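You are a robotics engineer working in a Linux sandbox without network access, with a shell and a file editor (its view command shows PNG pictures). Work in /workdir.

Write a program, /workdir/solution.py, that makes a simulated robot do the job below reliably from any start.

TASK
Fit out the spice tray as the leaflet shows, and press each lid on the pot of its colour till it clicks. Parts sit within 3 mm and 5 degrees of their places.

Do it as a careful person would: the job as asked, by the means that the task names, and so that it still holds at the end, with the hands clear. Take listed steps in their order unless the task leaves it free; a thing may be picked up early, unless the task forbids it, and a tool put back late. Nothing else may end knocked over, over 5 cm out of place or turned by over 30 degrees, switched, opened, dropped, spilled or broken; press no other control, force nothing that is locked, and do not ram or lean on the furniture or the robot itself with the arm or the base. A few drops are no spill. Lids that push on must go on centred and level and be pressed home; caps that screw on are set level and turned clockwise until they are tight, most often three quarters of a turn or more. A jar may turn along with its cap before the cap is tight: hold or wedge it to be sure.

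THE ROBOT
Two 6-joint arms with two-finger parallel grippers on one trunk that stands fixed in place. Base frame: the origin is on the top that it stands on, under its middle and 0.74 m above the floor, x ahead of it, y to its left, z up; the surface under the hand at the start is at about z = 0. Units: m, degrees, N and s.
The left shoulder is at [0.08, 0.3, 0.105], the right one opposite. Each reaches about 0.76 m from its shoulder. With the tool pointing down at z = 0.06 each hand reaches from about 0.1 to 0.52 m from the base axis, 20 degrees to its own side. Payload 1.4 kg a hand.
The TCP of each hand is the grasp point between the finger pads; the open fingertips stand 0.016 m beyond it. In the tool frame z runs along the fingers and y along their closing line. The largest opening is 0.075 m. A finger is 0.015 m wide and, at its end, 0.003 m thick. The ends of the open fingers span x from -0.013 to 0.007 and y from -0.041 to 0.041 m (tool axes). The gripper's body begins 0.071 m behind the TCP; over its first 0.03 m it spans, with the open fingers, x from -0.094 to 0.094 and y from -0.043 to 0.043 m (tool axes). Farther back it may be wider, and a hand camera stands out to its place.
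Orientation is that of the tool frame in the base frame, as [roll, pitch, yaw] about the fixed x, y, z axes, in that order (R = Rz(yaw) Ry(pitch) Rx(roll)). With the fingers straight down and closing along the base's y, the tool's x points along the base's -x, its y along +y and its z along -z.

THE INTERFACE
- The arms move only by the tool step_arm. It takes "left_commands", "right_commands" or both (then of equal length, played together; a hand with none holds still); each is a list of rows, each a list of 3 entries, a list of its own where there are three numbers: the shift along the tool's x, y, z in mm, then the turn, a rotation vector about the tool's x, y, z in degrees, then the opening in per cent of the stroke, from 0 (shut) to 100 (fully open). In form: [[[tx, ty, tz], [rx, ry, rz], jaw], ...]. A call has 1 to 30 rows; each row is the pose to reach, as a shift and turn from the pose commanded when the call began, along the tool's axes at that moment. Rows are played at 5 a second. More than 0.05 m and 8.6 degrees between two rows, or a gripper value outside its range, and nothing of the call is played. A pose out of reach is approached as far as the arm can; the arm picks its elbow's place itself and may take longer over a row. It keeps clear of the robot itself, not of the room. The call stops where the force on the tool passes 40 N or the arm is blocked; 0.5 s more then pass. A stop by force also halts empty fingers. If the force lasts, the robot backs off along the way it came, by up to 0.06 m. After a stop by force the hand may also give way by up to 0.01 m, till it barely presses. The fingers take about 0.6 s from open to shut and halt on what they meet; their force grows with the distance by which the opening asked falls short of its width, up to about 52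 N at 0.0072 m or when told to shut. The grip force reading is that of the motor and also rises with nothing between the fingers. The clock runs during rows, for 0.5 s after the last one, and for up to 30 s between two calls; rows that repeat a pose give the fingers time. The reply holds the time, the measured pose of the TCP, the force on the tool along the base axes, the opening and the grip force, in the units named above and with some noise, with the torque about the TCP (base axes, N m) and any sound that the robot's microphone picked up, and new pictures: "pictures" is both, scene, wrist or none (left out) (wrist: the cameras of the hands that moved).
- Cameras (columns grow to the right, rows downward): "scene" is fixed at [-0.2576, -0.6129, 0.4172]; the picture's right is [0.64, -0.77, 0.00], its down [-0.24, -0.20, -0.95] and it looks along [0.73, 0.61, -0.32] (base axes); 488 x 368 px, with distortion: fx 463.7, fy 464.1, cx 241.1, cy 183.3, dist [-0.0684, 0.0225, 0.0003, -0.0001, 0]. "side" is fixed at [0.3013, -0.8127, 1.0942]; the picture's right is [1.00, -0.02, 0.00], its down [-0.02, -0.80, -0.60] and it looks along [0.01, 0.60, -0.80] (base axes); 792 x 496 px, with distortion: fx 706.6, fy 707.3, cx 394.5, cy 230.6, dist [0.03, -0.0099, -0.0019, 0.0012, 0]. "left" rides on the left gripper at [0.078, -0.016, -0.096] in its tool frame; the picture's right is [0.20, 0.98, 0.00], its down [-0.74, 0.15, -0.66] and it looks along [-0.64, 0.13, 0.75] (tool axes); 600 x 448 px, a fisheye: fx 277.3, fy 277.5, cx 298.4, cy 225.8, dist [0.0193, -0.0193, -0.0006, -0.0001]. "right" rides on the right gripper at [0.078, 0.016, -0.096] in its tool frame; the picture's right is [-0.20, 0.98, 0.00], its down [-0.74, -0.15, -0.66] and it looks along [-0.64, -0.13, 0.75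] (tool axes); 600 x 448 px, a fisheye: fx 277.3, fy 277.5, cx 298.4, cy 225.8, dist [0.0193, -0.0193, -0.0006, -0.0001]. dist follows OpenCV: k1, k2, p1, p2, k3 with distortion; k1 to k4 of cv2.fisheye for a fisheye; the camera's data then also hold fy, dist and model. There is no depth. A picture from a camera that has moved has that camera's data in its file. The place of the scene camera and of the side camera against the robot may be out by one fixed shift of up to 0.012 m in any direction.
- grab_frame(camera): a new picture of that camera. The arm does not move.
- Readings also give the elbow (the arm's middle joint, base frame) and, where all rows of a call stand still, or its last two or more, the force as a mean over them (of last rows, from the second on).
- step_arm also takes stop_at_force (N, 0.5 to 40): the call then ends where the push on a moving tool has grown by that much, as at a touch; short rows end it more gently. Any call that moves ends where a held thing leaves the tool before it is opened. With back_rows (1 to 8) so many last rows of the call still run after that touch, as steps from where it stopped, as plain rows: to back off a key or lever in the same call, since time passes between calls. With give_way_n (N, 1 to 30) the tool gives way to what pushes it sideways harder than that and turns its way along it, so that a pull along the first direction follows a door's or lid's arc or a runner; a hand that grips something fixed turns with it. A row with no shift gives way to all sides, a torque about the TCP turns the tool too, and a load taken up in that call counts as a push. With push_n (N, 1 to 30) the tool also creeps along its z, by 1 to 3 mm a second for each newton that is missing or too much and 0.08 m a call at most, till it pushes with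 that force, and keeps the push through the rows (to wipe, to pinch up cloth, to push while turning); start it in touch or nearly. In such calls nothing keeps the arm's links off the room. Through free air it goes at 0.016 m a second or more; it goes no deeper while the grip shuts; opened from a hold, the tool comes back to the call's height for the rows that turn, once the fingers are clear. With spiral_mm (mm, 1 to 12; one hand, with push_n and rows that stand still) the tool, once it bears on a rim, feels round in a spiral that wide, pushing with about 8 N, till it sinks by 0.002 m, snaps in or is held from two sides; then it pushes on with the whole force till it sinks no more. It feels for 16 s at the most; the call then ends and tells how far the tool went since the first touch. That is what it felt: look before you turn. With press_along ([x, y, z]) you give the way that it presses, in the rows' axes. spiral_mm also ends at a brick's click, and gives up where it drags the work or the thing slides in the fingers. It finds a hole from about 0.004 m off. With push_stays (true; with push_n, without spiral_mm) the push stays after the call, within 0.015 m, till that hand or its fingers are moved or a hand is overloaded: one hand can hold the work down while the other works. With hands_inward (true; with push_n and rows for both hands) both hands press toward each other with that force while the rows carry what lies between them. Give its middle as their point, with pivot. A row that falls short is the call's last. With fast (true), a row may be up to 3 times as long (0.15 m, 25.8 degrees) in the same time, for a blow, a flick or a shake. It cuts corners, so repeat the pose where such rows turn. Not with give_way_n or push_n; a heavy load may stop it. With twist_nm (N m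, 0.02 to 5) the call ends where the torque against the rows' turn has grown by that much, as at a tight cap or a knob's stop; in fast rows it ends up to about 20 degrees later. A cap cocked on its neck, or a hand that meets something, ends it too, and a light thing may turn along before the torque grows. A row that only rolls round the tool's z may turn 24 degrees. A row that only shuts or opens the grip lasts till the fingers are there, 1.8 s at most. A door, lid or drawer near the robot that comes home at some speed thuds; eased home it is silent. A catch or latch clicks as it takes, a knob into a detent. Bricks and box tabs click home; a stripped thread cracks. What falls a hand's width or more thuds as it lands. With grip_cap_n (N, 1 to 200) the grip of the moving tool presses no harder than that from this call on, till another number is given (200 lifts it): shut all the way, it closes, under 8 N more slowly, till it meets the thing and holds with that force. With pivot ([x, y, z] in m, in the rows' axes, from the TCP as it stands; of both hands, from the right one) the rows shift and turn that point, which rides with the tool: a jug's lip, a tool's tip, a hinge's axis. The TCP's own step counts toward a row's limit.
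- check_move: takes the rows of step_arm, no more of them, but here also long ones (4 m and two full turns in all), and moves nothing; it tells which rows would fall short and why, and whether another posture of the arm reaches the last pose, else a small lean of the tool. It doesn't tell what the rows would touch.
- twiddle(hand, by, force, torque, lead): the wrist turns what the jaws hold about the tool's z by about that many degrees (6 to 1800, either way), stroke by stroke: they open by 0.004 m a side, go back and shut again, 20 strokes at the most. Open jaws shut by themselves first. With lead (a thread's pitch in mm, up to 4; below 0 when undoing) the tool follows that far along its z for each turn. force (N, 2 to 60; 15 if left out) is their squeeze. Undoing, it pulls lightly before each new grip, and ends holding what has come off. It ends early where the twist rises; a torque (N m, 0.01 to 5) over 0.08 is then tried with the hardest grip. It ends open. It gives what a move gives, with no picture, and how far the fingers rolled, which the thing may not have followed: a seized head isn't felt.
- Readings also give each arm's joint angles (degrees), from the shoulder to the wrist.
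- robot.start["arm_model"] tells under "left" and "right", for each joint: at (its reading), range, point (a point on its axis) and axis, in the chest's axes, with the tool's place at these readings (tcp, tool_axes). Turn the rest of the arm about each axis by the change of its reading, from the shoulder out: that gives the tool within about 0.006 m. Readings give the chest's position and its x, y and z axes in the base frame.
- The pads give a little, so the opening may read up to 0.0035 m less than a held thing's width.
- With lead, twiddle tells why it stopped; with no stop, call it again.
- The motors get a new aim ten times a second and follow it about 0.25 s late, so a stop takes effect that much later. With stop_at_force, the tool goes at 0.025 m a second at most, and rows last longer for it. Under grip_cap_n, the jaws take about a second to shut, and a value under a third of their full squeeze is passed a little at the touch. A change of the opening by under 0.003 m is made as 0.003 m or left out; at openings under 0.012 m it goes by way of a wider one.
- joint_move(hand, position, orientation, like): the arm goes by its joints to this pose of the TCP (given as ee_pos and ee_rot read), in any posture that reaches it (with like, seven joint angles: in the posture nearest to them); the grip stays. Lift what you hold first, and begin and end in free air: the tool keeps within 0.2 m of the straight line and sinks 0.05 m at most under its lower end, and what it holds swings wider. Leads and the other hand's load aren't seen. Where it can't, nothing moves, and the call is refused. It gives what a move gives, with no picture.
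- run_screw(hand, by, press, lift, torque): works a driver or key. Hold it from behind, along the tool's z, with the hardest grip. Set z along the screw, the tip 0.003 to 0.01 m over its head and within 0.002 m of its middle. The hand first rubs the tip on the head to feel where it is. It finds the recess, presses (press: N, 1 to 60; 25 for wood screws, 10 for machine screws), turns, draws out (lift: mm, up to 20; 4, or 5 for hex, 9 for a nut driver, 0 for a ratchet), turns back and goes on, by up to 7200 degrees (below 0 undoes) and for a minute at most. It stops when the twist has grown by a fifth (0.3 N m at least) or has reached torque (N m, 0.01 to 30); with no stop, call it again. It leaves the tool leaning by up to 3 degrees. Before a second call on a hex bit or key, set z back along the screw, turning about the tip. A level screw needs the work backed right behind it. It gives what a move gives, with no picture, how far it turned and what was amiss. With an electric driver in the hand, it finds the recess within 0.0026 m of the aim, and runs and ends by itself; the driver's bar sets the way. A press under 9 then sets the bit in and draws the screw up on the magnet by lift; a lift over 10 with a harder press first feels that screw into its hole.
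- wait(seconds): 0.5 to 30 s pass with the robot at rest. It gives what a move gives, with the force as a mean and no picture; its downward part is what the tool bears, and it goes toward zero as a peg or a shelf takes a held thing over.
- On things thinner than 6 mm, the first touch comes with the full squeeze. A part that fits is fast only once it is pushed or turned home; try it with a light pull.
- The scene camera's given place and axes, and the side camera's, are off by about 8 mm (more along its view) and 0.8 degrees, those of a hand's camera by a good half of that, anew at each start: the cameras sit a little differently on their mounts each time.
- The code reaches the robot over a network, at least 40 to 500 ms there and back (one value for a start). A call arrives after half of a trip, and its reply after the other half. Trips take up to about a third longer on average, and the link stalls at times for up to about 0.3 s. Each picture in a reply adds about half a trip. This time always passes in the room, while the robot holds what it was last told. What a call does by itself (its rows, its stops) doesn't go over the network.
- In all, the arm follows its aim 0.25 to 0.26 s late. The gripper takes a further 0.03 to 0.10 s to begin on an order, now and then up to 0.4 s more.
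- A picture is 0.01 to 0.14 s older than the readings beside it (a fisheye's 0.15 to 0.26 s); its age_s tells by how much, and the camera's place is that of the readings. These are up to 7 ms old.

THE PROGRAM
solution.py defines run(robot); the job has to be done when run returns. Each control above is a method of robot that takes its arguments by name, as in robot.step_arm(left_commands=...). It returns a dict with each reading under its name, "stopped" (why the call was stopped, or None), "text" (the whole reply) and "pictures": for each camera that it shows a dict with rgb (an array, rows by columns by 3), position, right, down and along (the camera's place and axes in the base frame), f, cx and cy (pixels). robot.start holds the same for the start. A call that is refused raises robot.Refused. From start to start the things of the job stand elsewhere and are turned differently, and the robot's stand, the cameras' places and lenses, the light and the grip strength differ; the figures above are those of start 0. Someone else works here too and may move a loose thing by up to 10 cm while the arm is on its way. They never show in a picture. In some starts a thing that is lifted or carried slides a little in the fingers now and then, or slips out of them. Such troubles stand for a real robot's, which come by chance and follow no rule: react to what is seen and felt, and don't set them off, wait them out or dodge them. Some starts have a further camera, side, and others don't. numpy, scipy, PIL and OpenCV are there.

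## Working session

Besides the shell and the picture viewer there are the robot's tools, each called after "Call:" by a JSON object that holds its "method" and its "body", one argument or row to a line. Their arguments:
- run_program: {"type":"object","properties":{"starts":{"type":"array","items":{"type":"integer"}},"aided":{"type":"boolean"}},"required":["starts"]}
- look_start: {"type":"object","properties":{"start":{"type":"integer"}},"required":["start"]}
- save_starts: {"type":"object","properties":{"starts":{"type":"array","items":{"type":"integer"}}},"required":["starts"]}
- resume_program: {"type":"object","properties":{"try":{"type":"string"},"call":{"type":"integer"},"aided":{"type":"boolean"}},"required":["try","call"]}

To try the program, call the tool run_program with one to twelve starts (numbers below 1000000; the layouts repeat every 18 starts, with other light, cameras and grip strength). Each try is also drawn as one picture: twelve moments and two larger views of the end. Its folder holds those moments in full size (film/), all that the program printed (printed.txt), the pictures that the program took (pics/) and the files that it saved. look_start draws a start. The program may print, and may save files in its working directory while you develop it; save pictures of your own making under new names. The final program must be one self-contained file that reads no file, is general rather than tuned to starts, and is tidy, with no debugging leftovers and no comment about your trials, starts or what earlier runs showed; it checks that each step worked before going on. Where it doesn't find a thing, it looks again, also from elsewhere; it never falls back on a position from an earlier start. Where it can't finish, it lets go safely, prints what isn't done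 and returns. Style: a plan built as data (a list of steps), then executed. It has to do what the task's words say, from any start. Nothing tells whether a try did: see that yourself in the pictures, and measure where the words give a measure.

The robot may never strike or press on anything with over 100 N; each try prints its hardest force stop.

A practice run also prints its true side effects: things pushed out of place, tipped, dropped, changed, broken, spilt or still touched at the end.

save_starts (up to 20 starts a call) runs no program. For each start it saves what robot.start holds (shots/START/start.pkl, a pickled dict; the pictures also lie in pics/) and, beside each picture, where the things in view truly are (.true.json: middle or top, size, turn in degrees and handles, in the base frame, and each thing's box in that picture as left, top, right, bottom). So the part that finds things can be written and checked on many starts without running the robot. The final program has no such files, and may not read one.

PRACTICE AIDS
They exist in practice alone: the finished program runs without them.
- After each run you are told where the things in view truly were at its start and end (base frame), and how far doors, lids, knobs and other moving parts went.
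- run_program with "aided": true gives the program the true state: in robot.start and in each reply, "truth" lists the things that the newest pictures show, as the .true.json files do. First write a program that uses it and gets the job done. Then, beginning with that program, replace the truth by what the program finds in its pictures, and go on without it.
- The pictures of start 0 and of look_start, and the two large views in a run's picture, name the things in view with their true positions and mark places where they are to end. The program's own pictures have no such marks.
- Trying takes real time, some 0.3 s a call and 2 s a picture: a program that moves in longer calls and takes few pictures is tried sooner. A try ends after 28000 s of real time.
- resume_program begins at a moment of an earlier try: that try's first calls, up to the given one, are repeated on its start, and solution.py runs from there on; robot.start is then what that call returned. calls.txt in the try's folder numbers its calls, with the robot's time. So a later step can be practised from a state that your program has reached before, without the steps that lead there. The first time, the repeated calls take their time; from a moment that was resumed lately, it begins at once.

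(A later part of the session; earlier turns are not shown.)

```bash
cd /workdir
grep -h calibration runs/026*/dev.txt | cut -c1-160; for s in 44 45 46; do echo == $s; grep -v "stock\|measure\|confirm" runs/026_start$s/dev.txt | sed -n '2,/does not go fully/p' | tail -32 | cut -c1-130; done
```

```text
[16 t49] calibration 0.8976833701937723 2.645432228134443 [ 1.33  0.69 -0.41 -2.51 -1.02 -1.93 -1.41  0.03 -0.04  1.29  0.6  -2.52]
[16 t51] calibration 0.6400787105024774 2.582566123659565 [-0.85 -0.55  0.59 -0.07  0.01  1.37 -0.54  0.39 -0.57  0.25 -1.06  3.87]
[16 t52] calibration 0.987960626249161 3.0237644958547643 [ 1.32  0.39 -0.5   2.21  2.42 -0.46 -0.49  0.07  0.41  3.15  0.75 -1.78]
[16 t52] calibration 0.7431512220705737 2.6483184000759117 [ 0.48 -0.29 -0.04 -0.16  0.86  1.77 -1.26  0.53 -0.37  1.56 -0.46 -0.3 ]
[16 t46] calibration 0.7911134995452138 2.609712505538782 [ 0.27 -0.12 -0.41 -3.22 -1.39 -2.07 -0.87 -0.28 -0.2  -1.57 -0.85  0.21]
[16 t52] calibration 0.9541956904213732 3.871546071099139 [-1.55  0.61 -0.06  4.63  0.22 -1.71  1.74 -0.29  0.43  0.49  1.85 -1.56]
== 44
[25 t103] CORNERS near [-3.14  0.09 19.16] far [-4.09 -0.38 -6.74]
[26 t109] load long divider l moved [ 0.   0.  -0.2  0.   0.  -0. ] z 41.4 tilt 8.0 [0.94]
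[26 t109] tray tray l moved [-0.7 -0.4  0.1  0.1  0.   0.1] z 0.4 tilt 0.4 [0.77]
[26 t109] CORNERS near [ 0.44  0.99 17.16] far [-0.28  0.49 -7.3 ]
[27 t111] load long divider l moved [ 0.  -0.   0.1 -0.   0.2 -0. ] z 32.7 tilt 4.6 [0.95]
[27 t111] tray tray l moved [ 0.8 -0.2  0.4 -0.  -0.1  0.1] z 0.8 tilt 0.4 [0.75]
[27 t111] CORNERS near [-0.48  1.28  3.15] far [ -0.13   0.5  -11.43]
[28 t114] load long divider l moved [-0.   0.  -0.2 -0.  -0.1  0. ] z 36.7 tilt 1.5 [0.95]
[28 t114] tray tray l moved [-0.5 -0.8 -0.6 -0.  -0.  -0. ] z 0.2 tilt 0.4 [0.77]
[28 t114] CORNERS near [-0.5   1.15  3.04] far [-0.52  0.75 -2.  ]
[30 t123] load long divider l moved [-0.1  0.  -0.3  0.  -0.8  0. ] z 34.7 tilt 1.2 [1.]
[30 t123] tray tray l moved [ 0.4  0.8  0.1 -0.1  0.2  0.1] z 0.3 tilt 0.3 [0.78]
[30 t123] CORNERS near [ 3.35  0.05 -2.99] far [ 3.32  1.24 -0.18]
[32 t132] load long divider l moved [ 0.  -0.  -0.1  0.  -0.1 -0. ] z 35.4 tilt 0.7 [1.]
[32 t132] tray tray l moved [ 0.5  0.2  0.2 -0.   0.1  0.1] z 0.5 tilt 0.2 [0.77]
[32 t132] CORNERS near [ 4.95 -0.82 -1.92] far [ 4.93  0.35 -0.18]
[34 t144] load long divider l moved [-0.   0.  -0.1 -0.  -0.2  0. ] z 35.6 tilt 0.8 [1.]
[34 t144] tray tray l moved [-0.9 -1.2 -0.   0.  -0.1 -0.2] z 0.4 tilt 0.3 [0.78]
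[34 t144] CORNERS near [ 6.52  1.2  -1.52] far [ 6.51  0.92 -0.15]
[36 t156] load long divider l moved [-0.1 -0.  -0.1  0.  -0.4 -0. ] z 34.4 tilt 1.7 [0.98]
[36 t156] tray tray l moved [ 0.4  0.8  0.  -0.   0.1  0.2] z 0.4 tilt 0.2 [0.77]
[36 t156] CORNERS near [ 7.74 -1.15 -4.39] far [ 7.68 -0.14  0.41]
[38 t161] press 3 [ 0.8 -0.7  7.7] False [ -6.86  -1.2  -11.59   0.46  -2.13  -0.52]
[39 t162] tray tray l moved [-0.4 -0.4 -1.1  0.2  0.1  0. ] z -0.7 tilt 0.3 [0.77]
[39 t162] DEPTH 13.722922095037953
[41 t167] press 5 [-0.9  1.8  9.4] False [ -6.93  -0.53 -12.06   0.16  -2.17  -0.82]
[42 t169] tray tray l moved [-0.1  0.  -0.5  0.1 -0.  -0. ] z -1.2 tilt 0.4 [0.78]
[42 t169] DEPTH 13.600653569536323
[44 t174] press 8 [-0.6  0.2 12.4] False [ -6.95   0.2  -11.9   -0.01  -2.08  -1.04]
[45 t175] tray tray l moved [ 0.2  0.9 -0.5  0.1  0.1  0.1] z -1.7 tilt 0.5 [0.8]
[45 t175] DEPTH 13.419140869292772
[46 t179] SETBACK the long divider does not go fully down
== 45
[44 t159] find short divider [404. 304.  33.] tilt 0 [0.75]
[44 t159] plan short divider ('left', np.float64(1.7))
[48 t170] grasp miss [1.45 0.   1.56 0.   0.25 0.  ] width 0.0032 51.7
[49 t171] load short divider l moved [ 0.   0.  -0.7  0.   1.3  0. ] z 52.4 tilt 0.3 [0.76]
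[49 t171] put 0.539884391387043
[50 t178] load short divider l moved [ 0.4 -0.1  2.   0.  -0.1 -0. ] z 49.5 tilt 0.4 [0.79]
[50 t178] tray tray l moved [-1.1 -1.2 -0.5 -0.1  0.2  0.2] z 0.6 tilt 0.0 [0.82]
[51 t181] load short divider l moved [0.3 0.  0.9 0.  2.3 0. ] z 42.0 tilt 12.9 [0.75]
[51 t181] tray tray l moved [0.2 1.  0.4 0.1 0.  0. ] z 1.0 tilt 0.2 [0.83]
[51 t181] CORNERS near [-5.7   1.02 17.66] far [-6.83  0.31 -7.75]
[52 t183] load short divider l moved [ 0.3 -0.   1.4 -0.   1.5 -0. ] z 38.0 tilt 14.4 [0.85]
[52 t183] tray tray l moved [-0.7 -1.5  0.3 -0.2  0.1 -0.1] z 1.3 tilt 0.1 [0.83]
[52 t183] CORNERS near [-5.42 -1.19 15.1 ] far [ -5.67  -0.54 -13.59]
[53 t189] load short divider l moved [0.4 0.  1.  0.  1.7 0. ] z 36.3 tilt 14.0 [0.81]
[53 t189] tray tray l moved [ 0.7 -0.4  0.2 -0.  -0.1  0.1] z 1.5 tilt 0.1 [0.81]
[53 t189] CORNERS near [-1.89 -0.01 12.76] far [ -1.66   0.46 -15.15]
[54 t191] load short divider l moved [-0.2  0.   0.3 -0.  -0.1 -0. ] z 31.3 tilt 6.9 [0.8]
[54 t191] tray tray l moved [ 0.4 -0.2 -0.6  0.1  0.1  0. ] z 0.9 tilt 0.2 [0.8]
[54 t191] CORNERS near [-2.34 -0.76  1.3 ] far [ -1.69   0.34 -12.45]
[55 t195] load short divider l moved [ 1.7  0.   0.1 -0.   1.   0. ] z 26.4 tilt 2.4 [0.93]
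[55 t195] tray tray l moved [ 0.4  0.3 -0.3  0.2 -0.   0. ] z 0.7 tilt 0.2 [0.78]
[55 t195] CORNERS near [ 1.34 -0.46 -7.98] far [  1.73  -0.38 -12.34]
[57 t199] press 3 [-2.2  1.8  4.5] False [-4.61  0.48 -5.73  0.25 -1.11  0.32]
[58 t201] tray tray l moved [-0.4 -0.6 -0.8  0.2 -0.  -0. ] z -0.2 tilt 0.4 [0.77]
[58 t201] DEPTH 7.769077285986272
[60 t206] press 5 [-0.7  1.6  7.9] False [-3.95  0.79 -5.56 -0.03 -1.52  0.45]
[61 t207] tray tray l moved [-0.2 -0.  -0.   0.1  0.   0. ] z -0.2 tilt 0.5 [0.76]
[61 t207] DEPTH 6.719467264896046
[63 t212] press 8 [-1.   2.1 11.7] False [-3.86  1.12 -5.    0.17 -1.54  0.66]
[64 t213] tray tray l moved [-0.1 -0.1 -0.6  0.   0.1 -0.1] z -0.7 tilt 0.6 [0.76]
[64 t213] DEPTH 6.686322871365293
[65 t217] SETBACK the short divider does not go fully down
== 46
[37 t107] load short divider l moved [-2.  -0.1  2.9 -0.  -1.8 -0. ] z 52.3 tilt 2.5 [0.95]
[37 t107] put 0.9225631286745442
[38 t110] load short divider l moved [0.4 0.  1.8 0.  1.7 0. ] z 51.5 tilt 1.5 [1.]
[38 t110] tray tray l moved [-0.5 -0.9 -0.8 -0.2  0.   0.2] z 2.2 tilt 0.3 [0.89]
[39 t113] load short divider l moved [0.3 0.  1.1 0.  1.4 0. ] z 44.6 tilt 11.9 [1.]
[39 t113] tray tray l moved [-0.6  0.   0.5  0.1 -0.2 -0.1] z 2.6 tilt 0.2 [0.92]
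[39 t113] CORNERS near [-7.59  1.49 18.01] far [-8.88  2.12 -6.04]
[40 t116] load short divider l moved [0.1 0.  0.4 0.  0.4 0. ] z 42.0 tilt 12.4 [1.]
[40 t116] tray tray l moved [-1.3 -0.6  0.2 -0.2 -0.  -0.1] z 2.8 tilt 0.4 [0.92]
[40 t116] CORNERS near [-3.46  0.49 15.87] far [-4.19  1.23 -9.61]
[41 t121] load short divider l moved [-0.1 -0.   0.7 -0.   0.5 -0. ] z 41.0 tilt 12.4 [1.]
[41 t121] tray tray l moved [1.4 0.4 0.  0.  0.2 0. ] z 2.9 tilt 0.3 [0.9]
[41 t121] CORNERS near [ 0.52 -1.11 14.81] far [  0.    -0.45 -10.47]
[42 t123] load short divider l moved [ 0.1  0.   0.4  0.   0.7 -0. ] z 32.5 tilt 7.2 [1.]
[42 t123] tray tray l moved [-0.4 -0.8 -0.1 -0.   0.  -0. ] z 2.8 tilt 0.4 [0.9]
[42 t123] CORNERS near [-0.65 -1.23  1.36] far [  0.15  -0.44 -13.73]
[43 t126] load short divider l moved [-0.2 -0.   0.6  0.   0.5 -0. ] z 36.5 tilt 1.9 [0.97]
[43 t126] tray tray l moved [ 0.3 -0.1 -1.   0.2  0.1 -0. ] z 1.8 tilt 0.3 [0.91]
[43 t126] CORNERS near [-0.09 -1.27  0.84] far [-0.04 -0.42 -3.33]
[45 t138] load short divider l moved [ 0.5  0.  -0.1  0.   1.1  0. ] z 32.8 tilt 1.2 [0.85]
[45 t138] tray tray l moved [-0.1 -0.9  0.2  0.1 -0.1 -1.1] z 2.0 tilt 0.2 [0.92]
[45 t138] CORNERS near [ 2.34 -0.38 -3.85] far [ 2.45  0.27 -6.45]
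[47 t142] press 3 [-0.9  2.   6.2] False [-5.37  0.58 -6.71  0.88 -2.14  1.25]
[48 t143] tray tray l moved [-0.1 -0.9 -0.2 -0.1  0.1 -0.3] z 1.8 tilt 0.3 [0.93]
[48 t143] DEPTH 8.402183998866102
[50 t148] press 5 [-1.4  2.7  7. ] False [-6.98  1.01 -5.91  1.88 -3.29  2.44]
[51 t149] tray tray l moved [ 0.3 -2.2  0.   0.   0.1 -0.9] z 1.8 tilt 0.3 [0.88]
[51 t149] DEPTH 7.950556081437946
[53 t154] press 8 [-2.7  3.1  6.7] False [-17.47   6.48  -1.45   2.09  -6.65   6.33]
[54 t156] tray tray l moved [  4.3 -11.5   0.2  -0.   -0.   -4.7] z 2.0 tilt 0.3 [0.91]
[54 t156] DEPTH 7.265511006451138
[55 t159] SETBACK the short divider does not go fully down
```

```bash
cd /workdir && wc -l src/*.py
```

```text
  171 src/a_geometry.py
  230 src/b_shapes.py
  216 src/c_vision.py
  196 src/d_search.py
  197 src/e_arm.py
   54 src/f_calibration.py
  191 src/g_planning.py
  199 src/h_bench.py
  345 src/i_skills.py
   50 src/j_plan.py
 1849 total
```

```bash
cd /workdir && cat src/h_bench.py src/i_skills.py
```

```text
# ---------------------------------------------------------------- knowing where things are

# Stances of an arm (bearing, radius, height, lean, roll): out of the way, and to look round.
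PARKING = (25, 0.22, 0.2, 20)
OUTLOOKS = ((25, 0.22, 0.17, 10, -95), (-5, 0.17, 0.17, 8), (0, 0.29, 0.2, 15),
            (-45, 0.25, 0.19, 12))
# Ways to look at a spot from three sides (lean, roll, share of a distance).
GAZES = ((15, 60, 1), (35, 0, 0.9), (15, -60, 1))
WIDE_SPANS = (30, 20, 10, 6, 4, 3, 2, 2)
# Ways in which a held part may have slid (along the tool's x and z, in mm) and turned (degrees).
SLIPS = ((0, 0, 0), (0, 6, 0), (0, 0, 12), (0, 0, -12), (7, 3, 0), (-7, 3, 0), (0, 3, 25), (0, 3, -25))


class Bench:
    """The arms, and what is known of the things before them."""

    def __init__(self, robot, parts):
        self.robot, self.tray, self.parts = robot, make_tray(), parts
        self.arms = [Arm(robot, side) for side in ("left", "right")]
        self.fixtures = [make_post(0 * Z, 600)]
        for arm in self.arms:
            self.fixtures += [make_post(arm.chain.base, 140), make_plate(arm.chain.base)]

    def known(self, *excepted):
        return [thing for thing in self.fixtures + [self.tray] + self.parts
                if thing.pose is not None and thing not in excepted]

    def contents(self, *excepted):
        """The tray and the parts in it."""
        return [thing for thing in self.known(*excepted) if thing is self.tray or thing.placed]

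    def nearest_arm(self, spot):
        """The arm nearest to a spot, of those that hold nothing."""
        return min(self.arms, key=lambda arm: (arm.load is not None, norm(spot - arm.chain.base)))

    def park(self, arm):
        pose = arm.stance(*PARKING)
        if arm.error_to(pose) > 40 * MM:
            arm.follow(route_to(arm, pose, arm.opening, self.known(arm.load)))

    def travel(self, arm, pose, opening=None, look=True):
        """Bring an arm to a pose over the top of everything, with the other one parked."""
        for other in self.arms:
            if other is not arm:
                self.park(other)
        route = route_to(arm, pose, max(opening or 0, arm.width), self.known(arm.load))
        return arm.follow(route, opening, look)

    def look_round(self, arm):
        return [self.travel(arm, arm.stance(*outlook), 0) for outlook in OUTLOOKS]

    def look_at(self, arm, spot, distance, gazes=GAZES):
        """Look at a spot from several sides, from a distance or as near to it as there is room."""
        views, leans = [], np.arange(-30, 60, 3)
        for lean, roll, share in gazes:
            for extra in (0, 0.04, 0.08):
                poses = arm.gazes(spot, leans, roll, share * distance + extra)
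                points = arm.outline(poses, 0)
                usable = ((gaps_to(self.known(arm.load), points) > 20 * MM) & (arm.margin(poses) > 4 * DEG)
                          & (points[..., 2].min(-1) > SAFE_HEIGHT))
                if usable.any():
                    views.append(self.travel(arm, poses[usable][abs(leans - lean)[usable].argmin()], 0))
                    break
        return views

    def sight_tray(self, arm):
        """Look round and at the tray; return the views and the sightings of the tray in them."""
        views = self.look_round(arm)
        guess, merit = search(views[-1:], self.tray, self.fixtures)
        if merit < PLAUSIBLE:
            guess, merit = search(views, self.tray, self.fixtures)
        if guess is None:
            raise Setback("the tray is not in sight")
        guess = nearest_spin(self.tray, guess, turn(Z, -45 * DEG))
        views += self.look_at(arm, origin(guess) + TRAY_TOP / 2 * Z, 0.255)
        fits = [(view, *fit([view], self.tray, guess, (15, 15, 10, 2, 2, 3), (), WIDE_SPANS))
                for view in views[-4:]]
        sightings = [(view, inverse(view.pose) @ pose) for view, pose, support in fits if support > 0.5]
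        if len(sightings) < 2:
            raise Setback("the tray is not clearly seen")
        return views, sightings

    def survey(self):
        """Calibrate the cameras and the arms, and find everything."""
        for arm in self.arms:
            calibrate_camera(arm, self.robot.start["pictures"][arm.side])
        views, sightings = (left + right for left, right in zip(*map(self.sight_tray, self.arms[::-1])))
        self.tray.pose, self.tray.merit = calibrate_joints(self.arms, sightings), SURE
        self.fixtures.append(find_leaflet(views))
        self.fixtures += [find_board([view for view in views if view.arm is arm], depth, self.known())
                          for arm, depth in zip(self.arms, (280, 200))]
        self.take_stock(views)

    def take_stock(self, views):
        """Find anew all parts that are not yet in their places, the clearest ones first."""
        loose = [part for part in self.parts if not part.placed]
        for part in loose:
            part.pose, part.merit = None, part.round - (part.colour == "black") / 2
        for bar in (SURE, 0):
            for part in sorted(loose, key=lambda part: -part.merit):
                if part.pose is None:
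                    pose, part.merit = search(views, part, self.known(part))
                    part.pose = pose if part.merit > bar else None
                    note("stock", part, views[0], part.pose, part.merit)

    def find(self, part):
        """Look for a part round where it was last seen, and failing that everywhere."""
        for _ in range(2):
            views = []
            if part.pose is not None:
                spot = part.centre * [1, 1, 0] + 25 * MM * Z
                views = self.look_at(self.nearest_arm(spot), spot, 0.15 + part.radius)
            if views:
                pose, merit = search(views, part, self.known(part))
                note("find", part, views[0], pose, merit)
                if merit > (PLAUSIBLE if part.round else 1.5 * PLAUSIBLE):
                    part.pose, part.merit = pose, max(merit, SURE)
                    return
            self.take_stock(views + [view for arm in self.arms for view in self.look_round(arm)])
        raise Setback(f"the {part.name} is not in sight")

    def find_tray(self):
        """Look for the tray round where it was last seen."""
        arm = self.nearest_arm(self.tray.centre)
        views = self.look_at(arm, self.tray.centre, 0.3)
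        pose, merit = search(views, self.tray, self.fixtures)
        note("find", self.tray, views[0], pose, merit)
        if pose is not None:
            self.move_tray(nearest_spin(self.tray, pose, self.tray.pose))
        if not any(map(self.confirm_tray, self.look_at(arm, self.tray.centre, 0.22, GAZES[1:2]))):
            raise Setback("the tray is not in sight")

    def move_tray(self, pose):
        motion = pose @ inverse(self.tray.pose)
        for thing in self.contents():
            thing.pose = motion @ thing.pose

    def confirm(self, part, view):
        """Refine a resting part's pose in a close view; tell whether it is still there."""
        others, masks = self.known(part), [view.masks[False]]
        tilting = 1 if abs(np.sin(2 * tilt_of(part.pose))) < 0.15 else 5
        pose, support = refit(view, part, scattered(part.pose, 4 * MM), (5, 5, 2, tilting, tilting, 4), others)
        merit = merit_of([view], masks, part, pose, others)
        if merit < 1.5 * PLAUSIBLE:
            pose, merit = polish(pose, merit, [view], masks, part, others)
        note("confirm", part, view, pose, support, merit)
        there = merit > PLAUSIBLE or support > 0.78
        part.pose, part.merit = (pose, SURE) if there else (part.pose, 0)
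        return there

    def confirm_tray(self, view):
        """Refine the tray's pose, and with it those of the parts in it."""
        if view.arm.load:
            view.arm.load.pose = view.tool @ view.arm.grip
        level = shift(origin(self.tray.pose) * [1, 1, 0]) @ turn(Z, heading(self.tray.pose[:3, 0]))
        pose, self.tray.merit = refit(view, self.tray, scattered(level, 4 * MM), (5, 5, 2, 0.6, 0.6, 2),
                                      self.known(self.tray))
        note("tray", self.tray, view, pose, self.tray.merit)
        if self.tray.merit >= SURE:
            self.move_tray(pose)
        return self.tray.merit >= SURE

    def confirm_placed(self, part, view):
        """Refine where a part stands in the tray, at the height that it has there."""
        play = 2 * MM if part.round else 0.3 * MM
        pose, support = refit(view, part, scattered(part.pose, play), (play / MM, play / MM, 0.1, 0.1, 0.1, 0.1),
                              self.known(part), self.tray.pose)
        note("placed", part, view, pose, support)
        if support > 0.4:
            part.pose = pose
        return support > 0.4

    def confirm_load(self, view):
        """Refine how the held part lies between the pads, where it may have slid or turned."""
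        arm, part = view.arm, view.arm.load
        if not arm.holds():
            return False
        guesses = [view.tool @ shift([x * MM, 0, z * MM]) @ turn(Y, pitch * DEG, PINCH)
                   @ between_pads(part, arm.grip) for x, z, pitch in SLIPS]
        pose, support = refit(view, part, guesses, (3, 0.15, 3, 0.1, 5, 0.1), self.contents(part), view.tool)
        note("load", part, view, pose, support)
        if support > 0.35:
            arm.grip, part.pose = inverse(view.tool) @ pose, pose
        return support > 0.35


def between_pads(part, grip):
    """A part's pose in the tool's frame, centred and squared as the flat pads hold it."""
    up = unit(grip[:3, 2] * [1, 0, 1])
    across = Y * np.sign(grip[1, 1]) if not part.round else unit(grip[:3, 1] - up * dot(up, grip[:3, 1]))
    axes = np.stack([np.cross(across, up), across, up], -1)
    middle = origin(grip @ shift(part.middle)) * [1, 0, 1]
    return frame(axes, middle) @ shift(-part.middle)


def note(*details):
    pass


# ---------------------------------------------------------------- moving parts

DIRECT_COST = 12        # the cost above which a part is first stood up on a free spot


def lift(arm, height=HOVER, opening=None):
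    """Raise the hand straight up, or else back it off along its fingers; return the view."""
    pose = shift(height * Z) @ arm.pose
    if arm.margin(pose) < 0:
        pose = arm.pose @ shift(-height * Z)
    return arm.go(pose, opening=opening, look=True)


def approach(bench, grasp):
    """Bring the open hand to just short of a grasp; return the view from there."""
    return bench.travel(grasp.arm, grasp.pose @ grasp.hold @ shift(-HOVER * Z), open_width(grasp.width)[0])


def grip(bench, part, grasp, view):
    """Go on to shut the fingers on a part, steering by the camera."""
    arm, pose = grasp.arm, grasp.pose
    for height in (15 * MM, 0):
        if not bench.confirm(part, view):
            raise Setback(f"the {part.name} is not where it was")
        pose = nearest_spin(part, part.pose, pose)
        change = to_step(inverse(grasp.pose) @ pose)
        if norm(change[:3]) > 18 * MM or norm(change[3:]) > 12 * DEG:
            raise Setback(f"the {part.name} lies otherwise than it seemed")
        if height:
            view = arm.go(pose @ grasp.hold @ shift(-height * Z), look=True)
    arm.settle(pose @ grasp.hold, 1.5 * MM, PINCH)
    arm.load, arm.grip, arm.span = part, between_pads(part, inverse(arm.pose) @ pose), grasp.width
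    part.merit = 0
    arm.squeeze(0)
    LOG("grasp miss", md(to_step(arm.grip @ grasp.hold)), "width", arm.width, arm.read("grip_force"))
    if not arm.holds():
        release(arm)
        raise Setback(f"the fingers missed the {part.name}")


def take(bench, part, grasp):
    """Pick a part up; return the arm that holds it."""
    grip(bench, part, grasp, approach(bench, grasp))
    if not bench.confirm_load(lift(grasp.arm)):
        raise Setback(f"the {part.name} is not in the hand")
    return grasp.arm


def release(arm):
    arm.squeeze(max(open_width(arm.span)[1], arm.width + 5 * MM))
    arm.load.pose = arm.pose @ arm.grip
    arm.load = None


def surroundings(bench, part):
    """The things that the hand has to come close to in the tray, and all the others."""
    close = [bench.tray] + [other for other in bench.parts if other.placed and not other.round]
    return close, bench.known(part, *close)


def goals_of(bench, step):
    poses = bench.tray.pose @ step.place @ spins(step.part, 36)
    return poses, np.zeros(len(poses))


def set_aside(bench, arm):
    """Put the held part down on a free spot, as nearly upright as the hold allows."""
    part, others = arm.load, bench.known(arm.load)
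    goals = resting_goals(bench.arms, part, others)
    (cost,), (goal,) = best_puts(arm, part, inverse(arm.grip)[None], arm.span, goals, [], others)
    LOG("aside", cost, origin(goal) / MM, tilt_of(goal) / DEG)
    if cost == np.inf:
        raise Setback(f"there is no way to put the {part.name} down")
    if not bench.confirm_load(bench.travel(arm, shift(HOVER * Z) @ goal @ inverse(arm.grip))) and not arm.holds():
        raise Setback(f"the {part.name} has slipped")
    arm.go(goal @ inverse(arm.grip), pace=0.3)
    arm.go(arm.loaded(arm.target, -1.5 * Z, part.centre), gain=0, pace=0.3)
    release(arm)
    arm.go(arm.pose @ shift(-HOVER * Z), opening=STROKE)


def fetch(bench, step):
    """Get a part into a hand that can bring it to its place; stand it elsewhere first if need be."""
    part = step.part
    for _ in range(4):
        if part.merit < SURE:
            bench.find(part)
        close, others = surroundings(bench, part)
        grasp = best_grasp(bench.arms, part, goals_of(bench, step), close, others, True)
        LOG("plan", part.name, grasp and (grasp.arm.side, round(grasp.cost, 1)))
        if grasp and grasp.cost < DIRECT_COST:
            return take(bench, part, grasp)
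        goals = resting_goals(bench.arms, part, close + others)
        detour = best_grasp(bench.arms, part, goals, [], close + others, False)
        LOG("detour", part.name, detour and (detour.arm.side, round(detour.cost, 1), detour.width))
        if not detour:
            break
        set_aside(bench, take(bench, part, detour))
    part.merit = 0
    raise Setback(f"the {part.name} cannot be grasped")


def bring(bench, step):
    """Hold a part over its place; return the arm and the place, turned as suits the hold."""
    arm = next((arm for arm in bench.arms if arm.load is step.part), None) or fetch(bench, step)
    (cost,), (goal,) = best_puts(arm, step.part, inverse(arm.grip)[None], arm.span,
                                 goals_of(bench, step), *surroundings(bench, step.part))
    LOG("put", cost)
    if cost == np.inf:
        set_aside(bench, arm)
        raise Setback(f"the {step.part.name} is not held as it has to be")
    place = inverse(bench.tray.pose) @ goal
    measure(bench, bench.travel(arm, shift((HOVER + 5 * MM) * Z) @ goal @ inverse(arm.grip)), place)
    return arm, place


def check_tray(bench, view):
    if not bench.confirm_tray(view):
        raise Setback("the tray is not where it was")


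def measure(bench, view, place):
    """The pose of the held part against its place, from one view of both."""
    if not bench.confirm_load(view):
        raise Setback(f"the {view.arm.load.name} has slipped")
    check_tray(bench, view)
    miss = inverse(bench.tray.pose @ place) @ view.arm.load.pose
    LOG("measure", md(to_step(miss)), "F", view.arm.read("contact_force"))
    return miss


def over(bench, arm, place, height):
    """The tool's pose that has the held part at a height over its place."""
    return bench.tray.pose @ place @ shift(height * Z) @ inverse(arm.grip)


def steer(bench, arm, place, height):
    """Move the held part to a height over its place; return the view from there."""
    view = arm.go(over(bench, arm, place, height), look=True, pace=0.3)
    measure(bench, view, place)
    return view


def align(bench, arm, place, height, tolerance):
    """Hold the part still at a height over its place, as the camera shows it."""
    for _ in range(4):
        arm.settle(over(bench, arm, place, height), 0.7 * tolerance, origin(arm.grip))
        miss = origin(measure(bench, arm.look(), place)) - height * Z
        if norm(miss * [1, 1, 0.5]) < tolerance:
            break


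def press(arm, pose, force, pace=0.2):
    """Push the held part straight down with a force; the pose is the tool's where it comes to bear."""
    arm.go(arm.loaded(pose, -force * Z, origin(pose @ shift(PINCH))), gain=0, pace=pace)
    LOG("press", force, arm.read("contact_force"), "snap" in arm.reply["text"], md(to_step(inverse(pose) @ arm.pose)))


def leave(bench, arm, place):
    """Let the held part go at its place, and return the view from above it."""
    part = arm.load
    release(arm)
    view = lift(arm)
    part.pose = bench.tray.pose @ place
    return view


def miss_of(bench, part, view, place):
    """How far a part that stands in the tray is from its place, in the tray's axes."""
    check_tray(bench, view)
    part.pose = bench.tray.pose @ beside(bench, part, place)
    if not bench.confirm_placed(part, view):
        raise Setback(f"the {part.name} is not seen in its place")
    miss = origin(beside(bench, part, place) - place)
    LOG("MISS", part.name, miss / MM, view.arm.read("contact_force"))
    return miss


def beside(bench, part, place):
    """A place in the tray, shifted level to where a part is."""
    return shift(origin(inverse(bench.tray.pose) @ part.pose - place) * [1, 1, 0]) @ place


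# ---------------------------------------------------------------- dividers

CREEP = 0.03
RIM = TRAY_TOP - TRAY_FLOOR
SWEEPS = (10, 10, 16, 16, 22, 22)       # how far the soft arm is drawn aside to feel for a groove, in mm


def slot(bench, step):
    """Slide a divider's far end into its groove, swing the near end into its own, push it down."""
    part = step.part
    arm, place = bring(bench, step)
    half = part.corners[:, 0].max()
    ends = np.array([-half * X, half * X])

    def slanted(ahead, far, near, sway=0.0, swing=0.0):
        """The tool's pose with the lower corners so far over the rim (all in mm)."""
        corner = shift(half * X + RIM * Z + np.array([ahead, sway, far]) * MM)
        angles = np.arcsin(np.array([-swing, near - far]) * MM / (2 * half))
        return (bench.tray.pose @ place @ corner @ turn(Z, angles[0]) @ turn(Y, angles[1])
                @ shift(-half * X) @ inverse(arm.grip))

    def move(*poses, gain=0.0, pace=CREEP):
        """Move, and return how far the near and the far corner are from their grooves' mouths (mm)."""
        miss = measure(bench, arm.go(*poses, look=True, gain=gain, pace=pace), place)
        near, far = (carry(miss, ends) - ends - RIM * Z) / MM
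        far[0] -= far[2] * miss[0, 2]
        LOG("CORNERS near", near, "far", far)
        return near, far

    move(slanted(-10, 4, 26), slanted(-10, -7, 15), gain=1, pace=0.3)
    near, far = move(slanted(2, -7, 15), gain=0.7, pace=2 * CREEP)
    sweeps = list(SWEEPS)
    while far[0] < -2.5 or far[2] > -2:
        if not sweeps:
            raise Setback(f"the far end of the {part.name} does not find its groove")
        near, far = move(slanted(2, -7, 15, -np.sign(far[1]) * sweeps.pop(0)), slanted(2, -7, 15))
    near, far = move(slanted(5, -7, 3), pace=0.3)
    near, far = move(slanted(4, -8, -7), pace=2 * CREEP)
    sweeps = list(SWEEPS)
    while near[2] > -3:
        if not sweeps or abs(near[1]) > 12:
            raise Setback(f"the near end of the {part.name} does not find its groove")
        near, far = move(slanted(4, -8, -7, 0, -np.sign(near[1]) * sweeps.pop(0)), slanted(4, -8, -7))
    arm.go(slanted(0, -14, -14), over(bench, arm, place, 0), gain=0, pace=0.1)
    for force in (3, 5, 8, 0):
        if not force:
            raise Setback(f"the {part.name} does not go fully down")
        press(arm, over(bench, arm, place, 0), force, 0.1)
        check_tray(bench, arm.look())
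        LOG("DEPTH", (inverse(bench.tray.pose @ place) @ part.pose @ shift(origin(inverse(arm.grip)) * X))[2, 3] / MM)
        if (inverse(bench.tray.pose @ place) @ part.pose @ shift(origin(inverse(arm.grip)) * X))[2, 3] < 1.8 * MM:
            break
        arm.go(*scattered(arm.target, 8 * MM)[::-1], gain=0, pace=0.2)
    press(arm, over(bench, arm, place, 0), 0, 0.5)
    miss_of(bench, part, leave(bench, arm, place), place)
    part.pose, part.placed = bench.tray.pose @ place, True


# ---------------------------------------------------------------- pots and lids

def centre(bench, arm, place, home):
    """Let the held pot bear on the floor, and shift it till it stands in the middle of its cell."""
    part = arm.load
    for _ in range(5):
        press(arm, home, 2)
        view = arm.look()
        if norm(miss_of(bench, part, view, place)) < 1.3 * MM:
            break
        arm.grip = inverse(view.tool) @ part.pose
        arm.settle(over(bench, arm, place, 2 * MM), 0.8 * MM, origin(arm.grip), gain=0)
        home = shift(-2 * MM * Z) @ arm.target


def stand(bench, step):
    """Lower a pot into the middle of its cell."""
    pot = step.part
    arm, place = bring(bench, step)
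    for height in (RIM + 3 * MM, 12 * MM):
        steer(bench, arm, place, height)
    arm.settle(over(bench, arm, place, 2 * MM), 1 * MM, origin(arm.grip))
    centre(bench, arm, place, shift(-2 * MM * Z) @ arm.target)
    miss_of(bench, pot, leave(bench, arm, place), place)
    pot.placed = True


def clings(bench, arm, pot, home):
    """Pull the held lid up a little, and tell whether the pot comes along."""
    view = arm.go(home, shift(12 * MM * Z) @ home, look=True, gain=0, pace=0.3)
    measure(bench, view, np.eye(4))
    hanging, standing = (
        refit(view, pot, [pose], (1, 1, 1, 1, 1, 1), bench.known(pot))[1]
        for pose in (arm.load.pose @ shift((PLUG_DEPTH - POT_HEIGHT) * Z), pot.pose))
    arm.go(home, gain=0, pace=0.2)
    return hanging > standing


def cap(bench, step):
    """Set a lid on its pot and press it till it clicks."""
    lid, pot = step.part, step.base
    arm, place = bring(bench, step)
    floor = shift((PLUG_DEPTH - POT_HEIGHT) * Z) @ place
    seat = shift(miss_of(bench, pot, steer(bench, arm, place, 28 * MM), floor)) @ place
    steer(bench, arm, seat, 16 * MM)
    align(bench, arm, seat, PLUG_DEPTH + 3 * MM, 1.2 * MM)
    home = shift(-(PLUG_DEPTH + 3 * MM) * Z) @ arm.target
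    press(arm, home, 2, 0.1)
    if measure(bench, arm.look(), seat)[2, 3] > 0.75 * PLUG_DEPTH:
        raise Setback(f"the {lid.name} has not gone into its pot")
    for force in (21, 28, 35):
        press(arm, home, force)
        if "snap" in arm.reply["text"]:
            break
    else:
        if not clings(bench, arm, pot, home):
            raise Setback(f"the {lid.name} has not clicked")
    centre(bench, arm, place, home)
    leave(bench, arm, place)
    lid.placed, pot.pose = True, bench.tray.pose @ floor


def trim(bench, step):
    """See that a capped pot stands in the middle of its cell, and shift it there if it does not."""
    lid = step.part
    grasp = best_grasp(bench.arms, lid, goals_of(bench, step), *surroundings(bench, lid), True)
    if not grasp:
        raise Setback(f"the {lid.name} cannot be reached")
    arm, view = grasp.arm, approach(bench, grasp)
    place = nearest_spin(lid, step.place, inverse(bench.tray.pose) @ grasp.pose)
    for _ in range(3):
        if norm(miss_of(bench, lid, view, place)) < 1.9 * MM:
            return
        grip(bench, lid, grasp, view)
        centre(bench, arm, place, arm.target)
        view = leave(bench, arm, place)
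    raise Setback(f"the {step.base.name} is not in the middle of its cell")


# ---------------------------------------------------------------- setbacks

def recover(bench):
    """Get the hands up and clear, note a part that has left them as lost, and see to the tray."""
    for arm in bench.arms:
        if arm.load:
            arm.squeeze(0)
            if arm.width < 1.5 * MM:
                arm.load.pose, arm.load = arm.pose @ arm.grip, None
        if origin(arm.pose)[2] < 0.1:
            view = lift(arm)
            if arm.load and not bench.confirm_load(view):
                set_aside(bench, arm)
    if bench.tray.pose is not None and bench.tray.merit < SURE:
        bench.find_tray()


def withdraw(bench):
    """Put down what the hands still hold, and park them."""
    for arm in bench.arms:
        if arm.load:
            set_aside(bench, arm)
        bench.park(arm)
```

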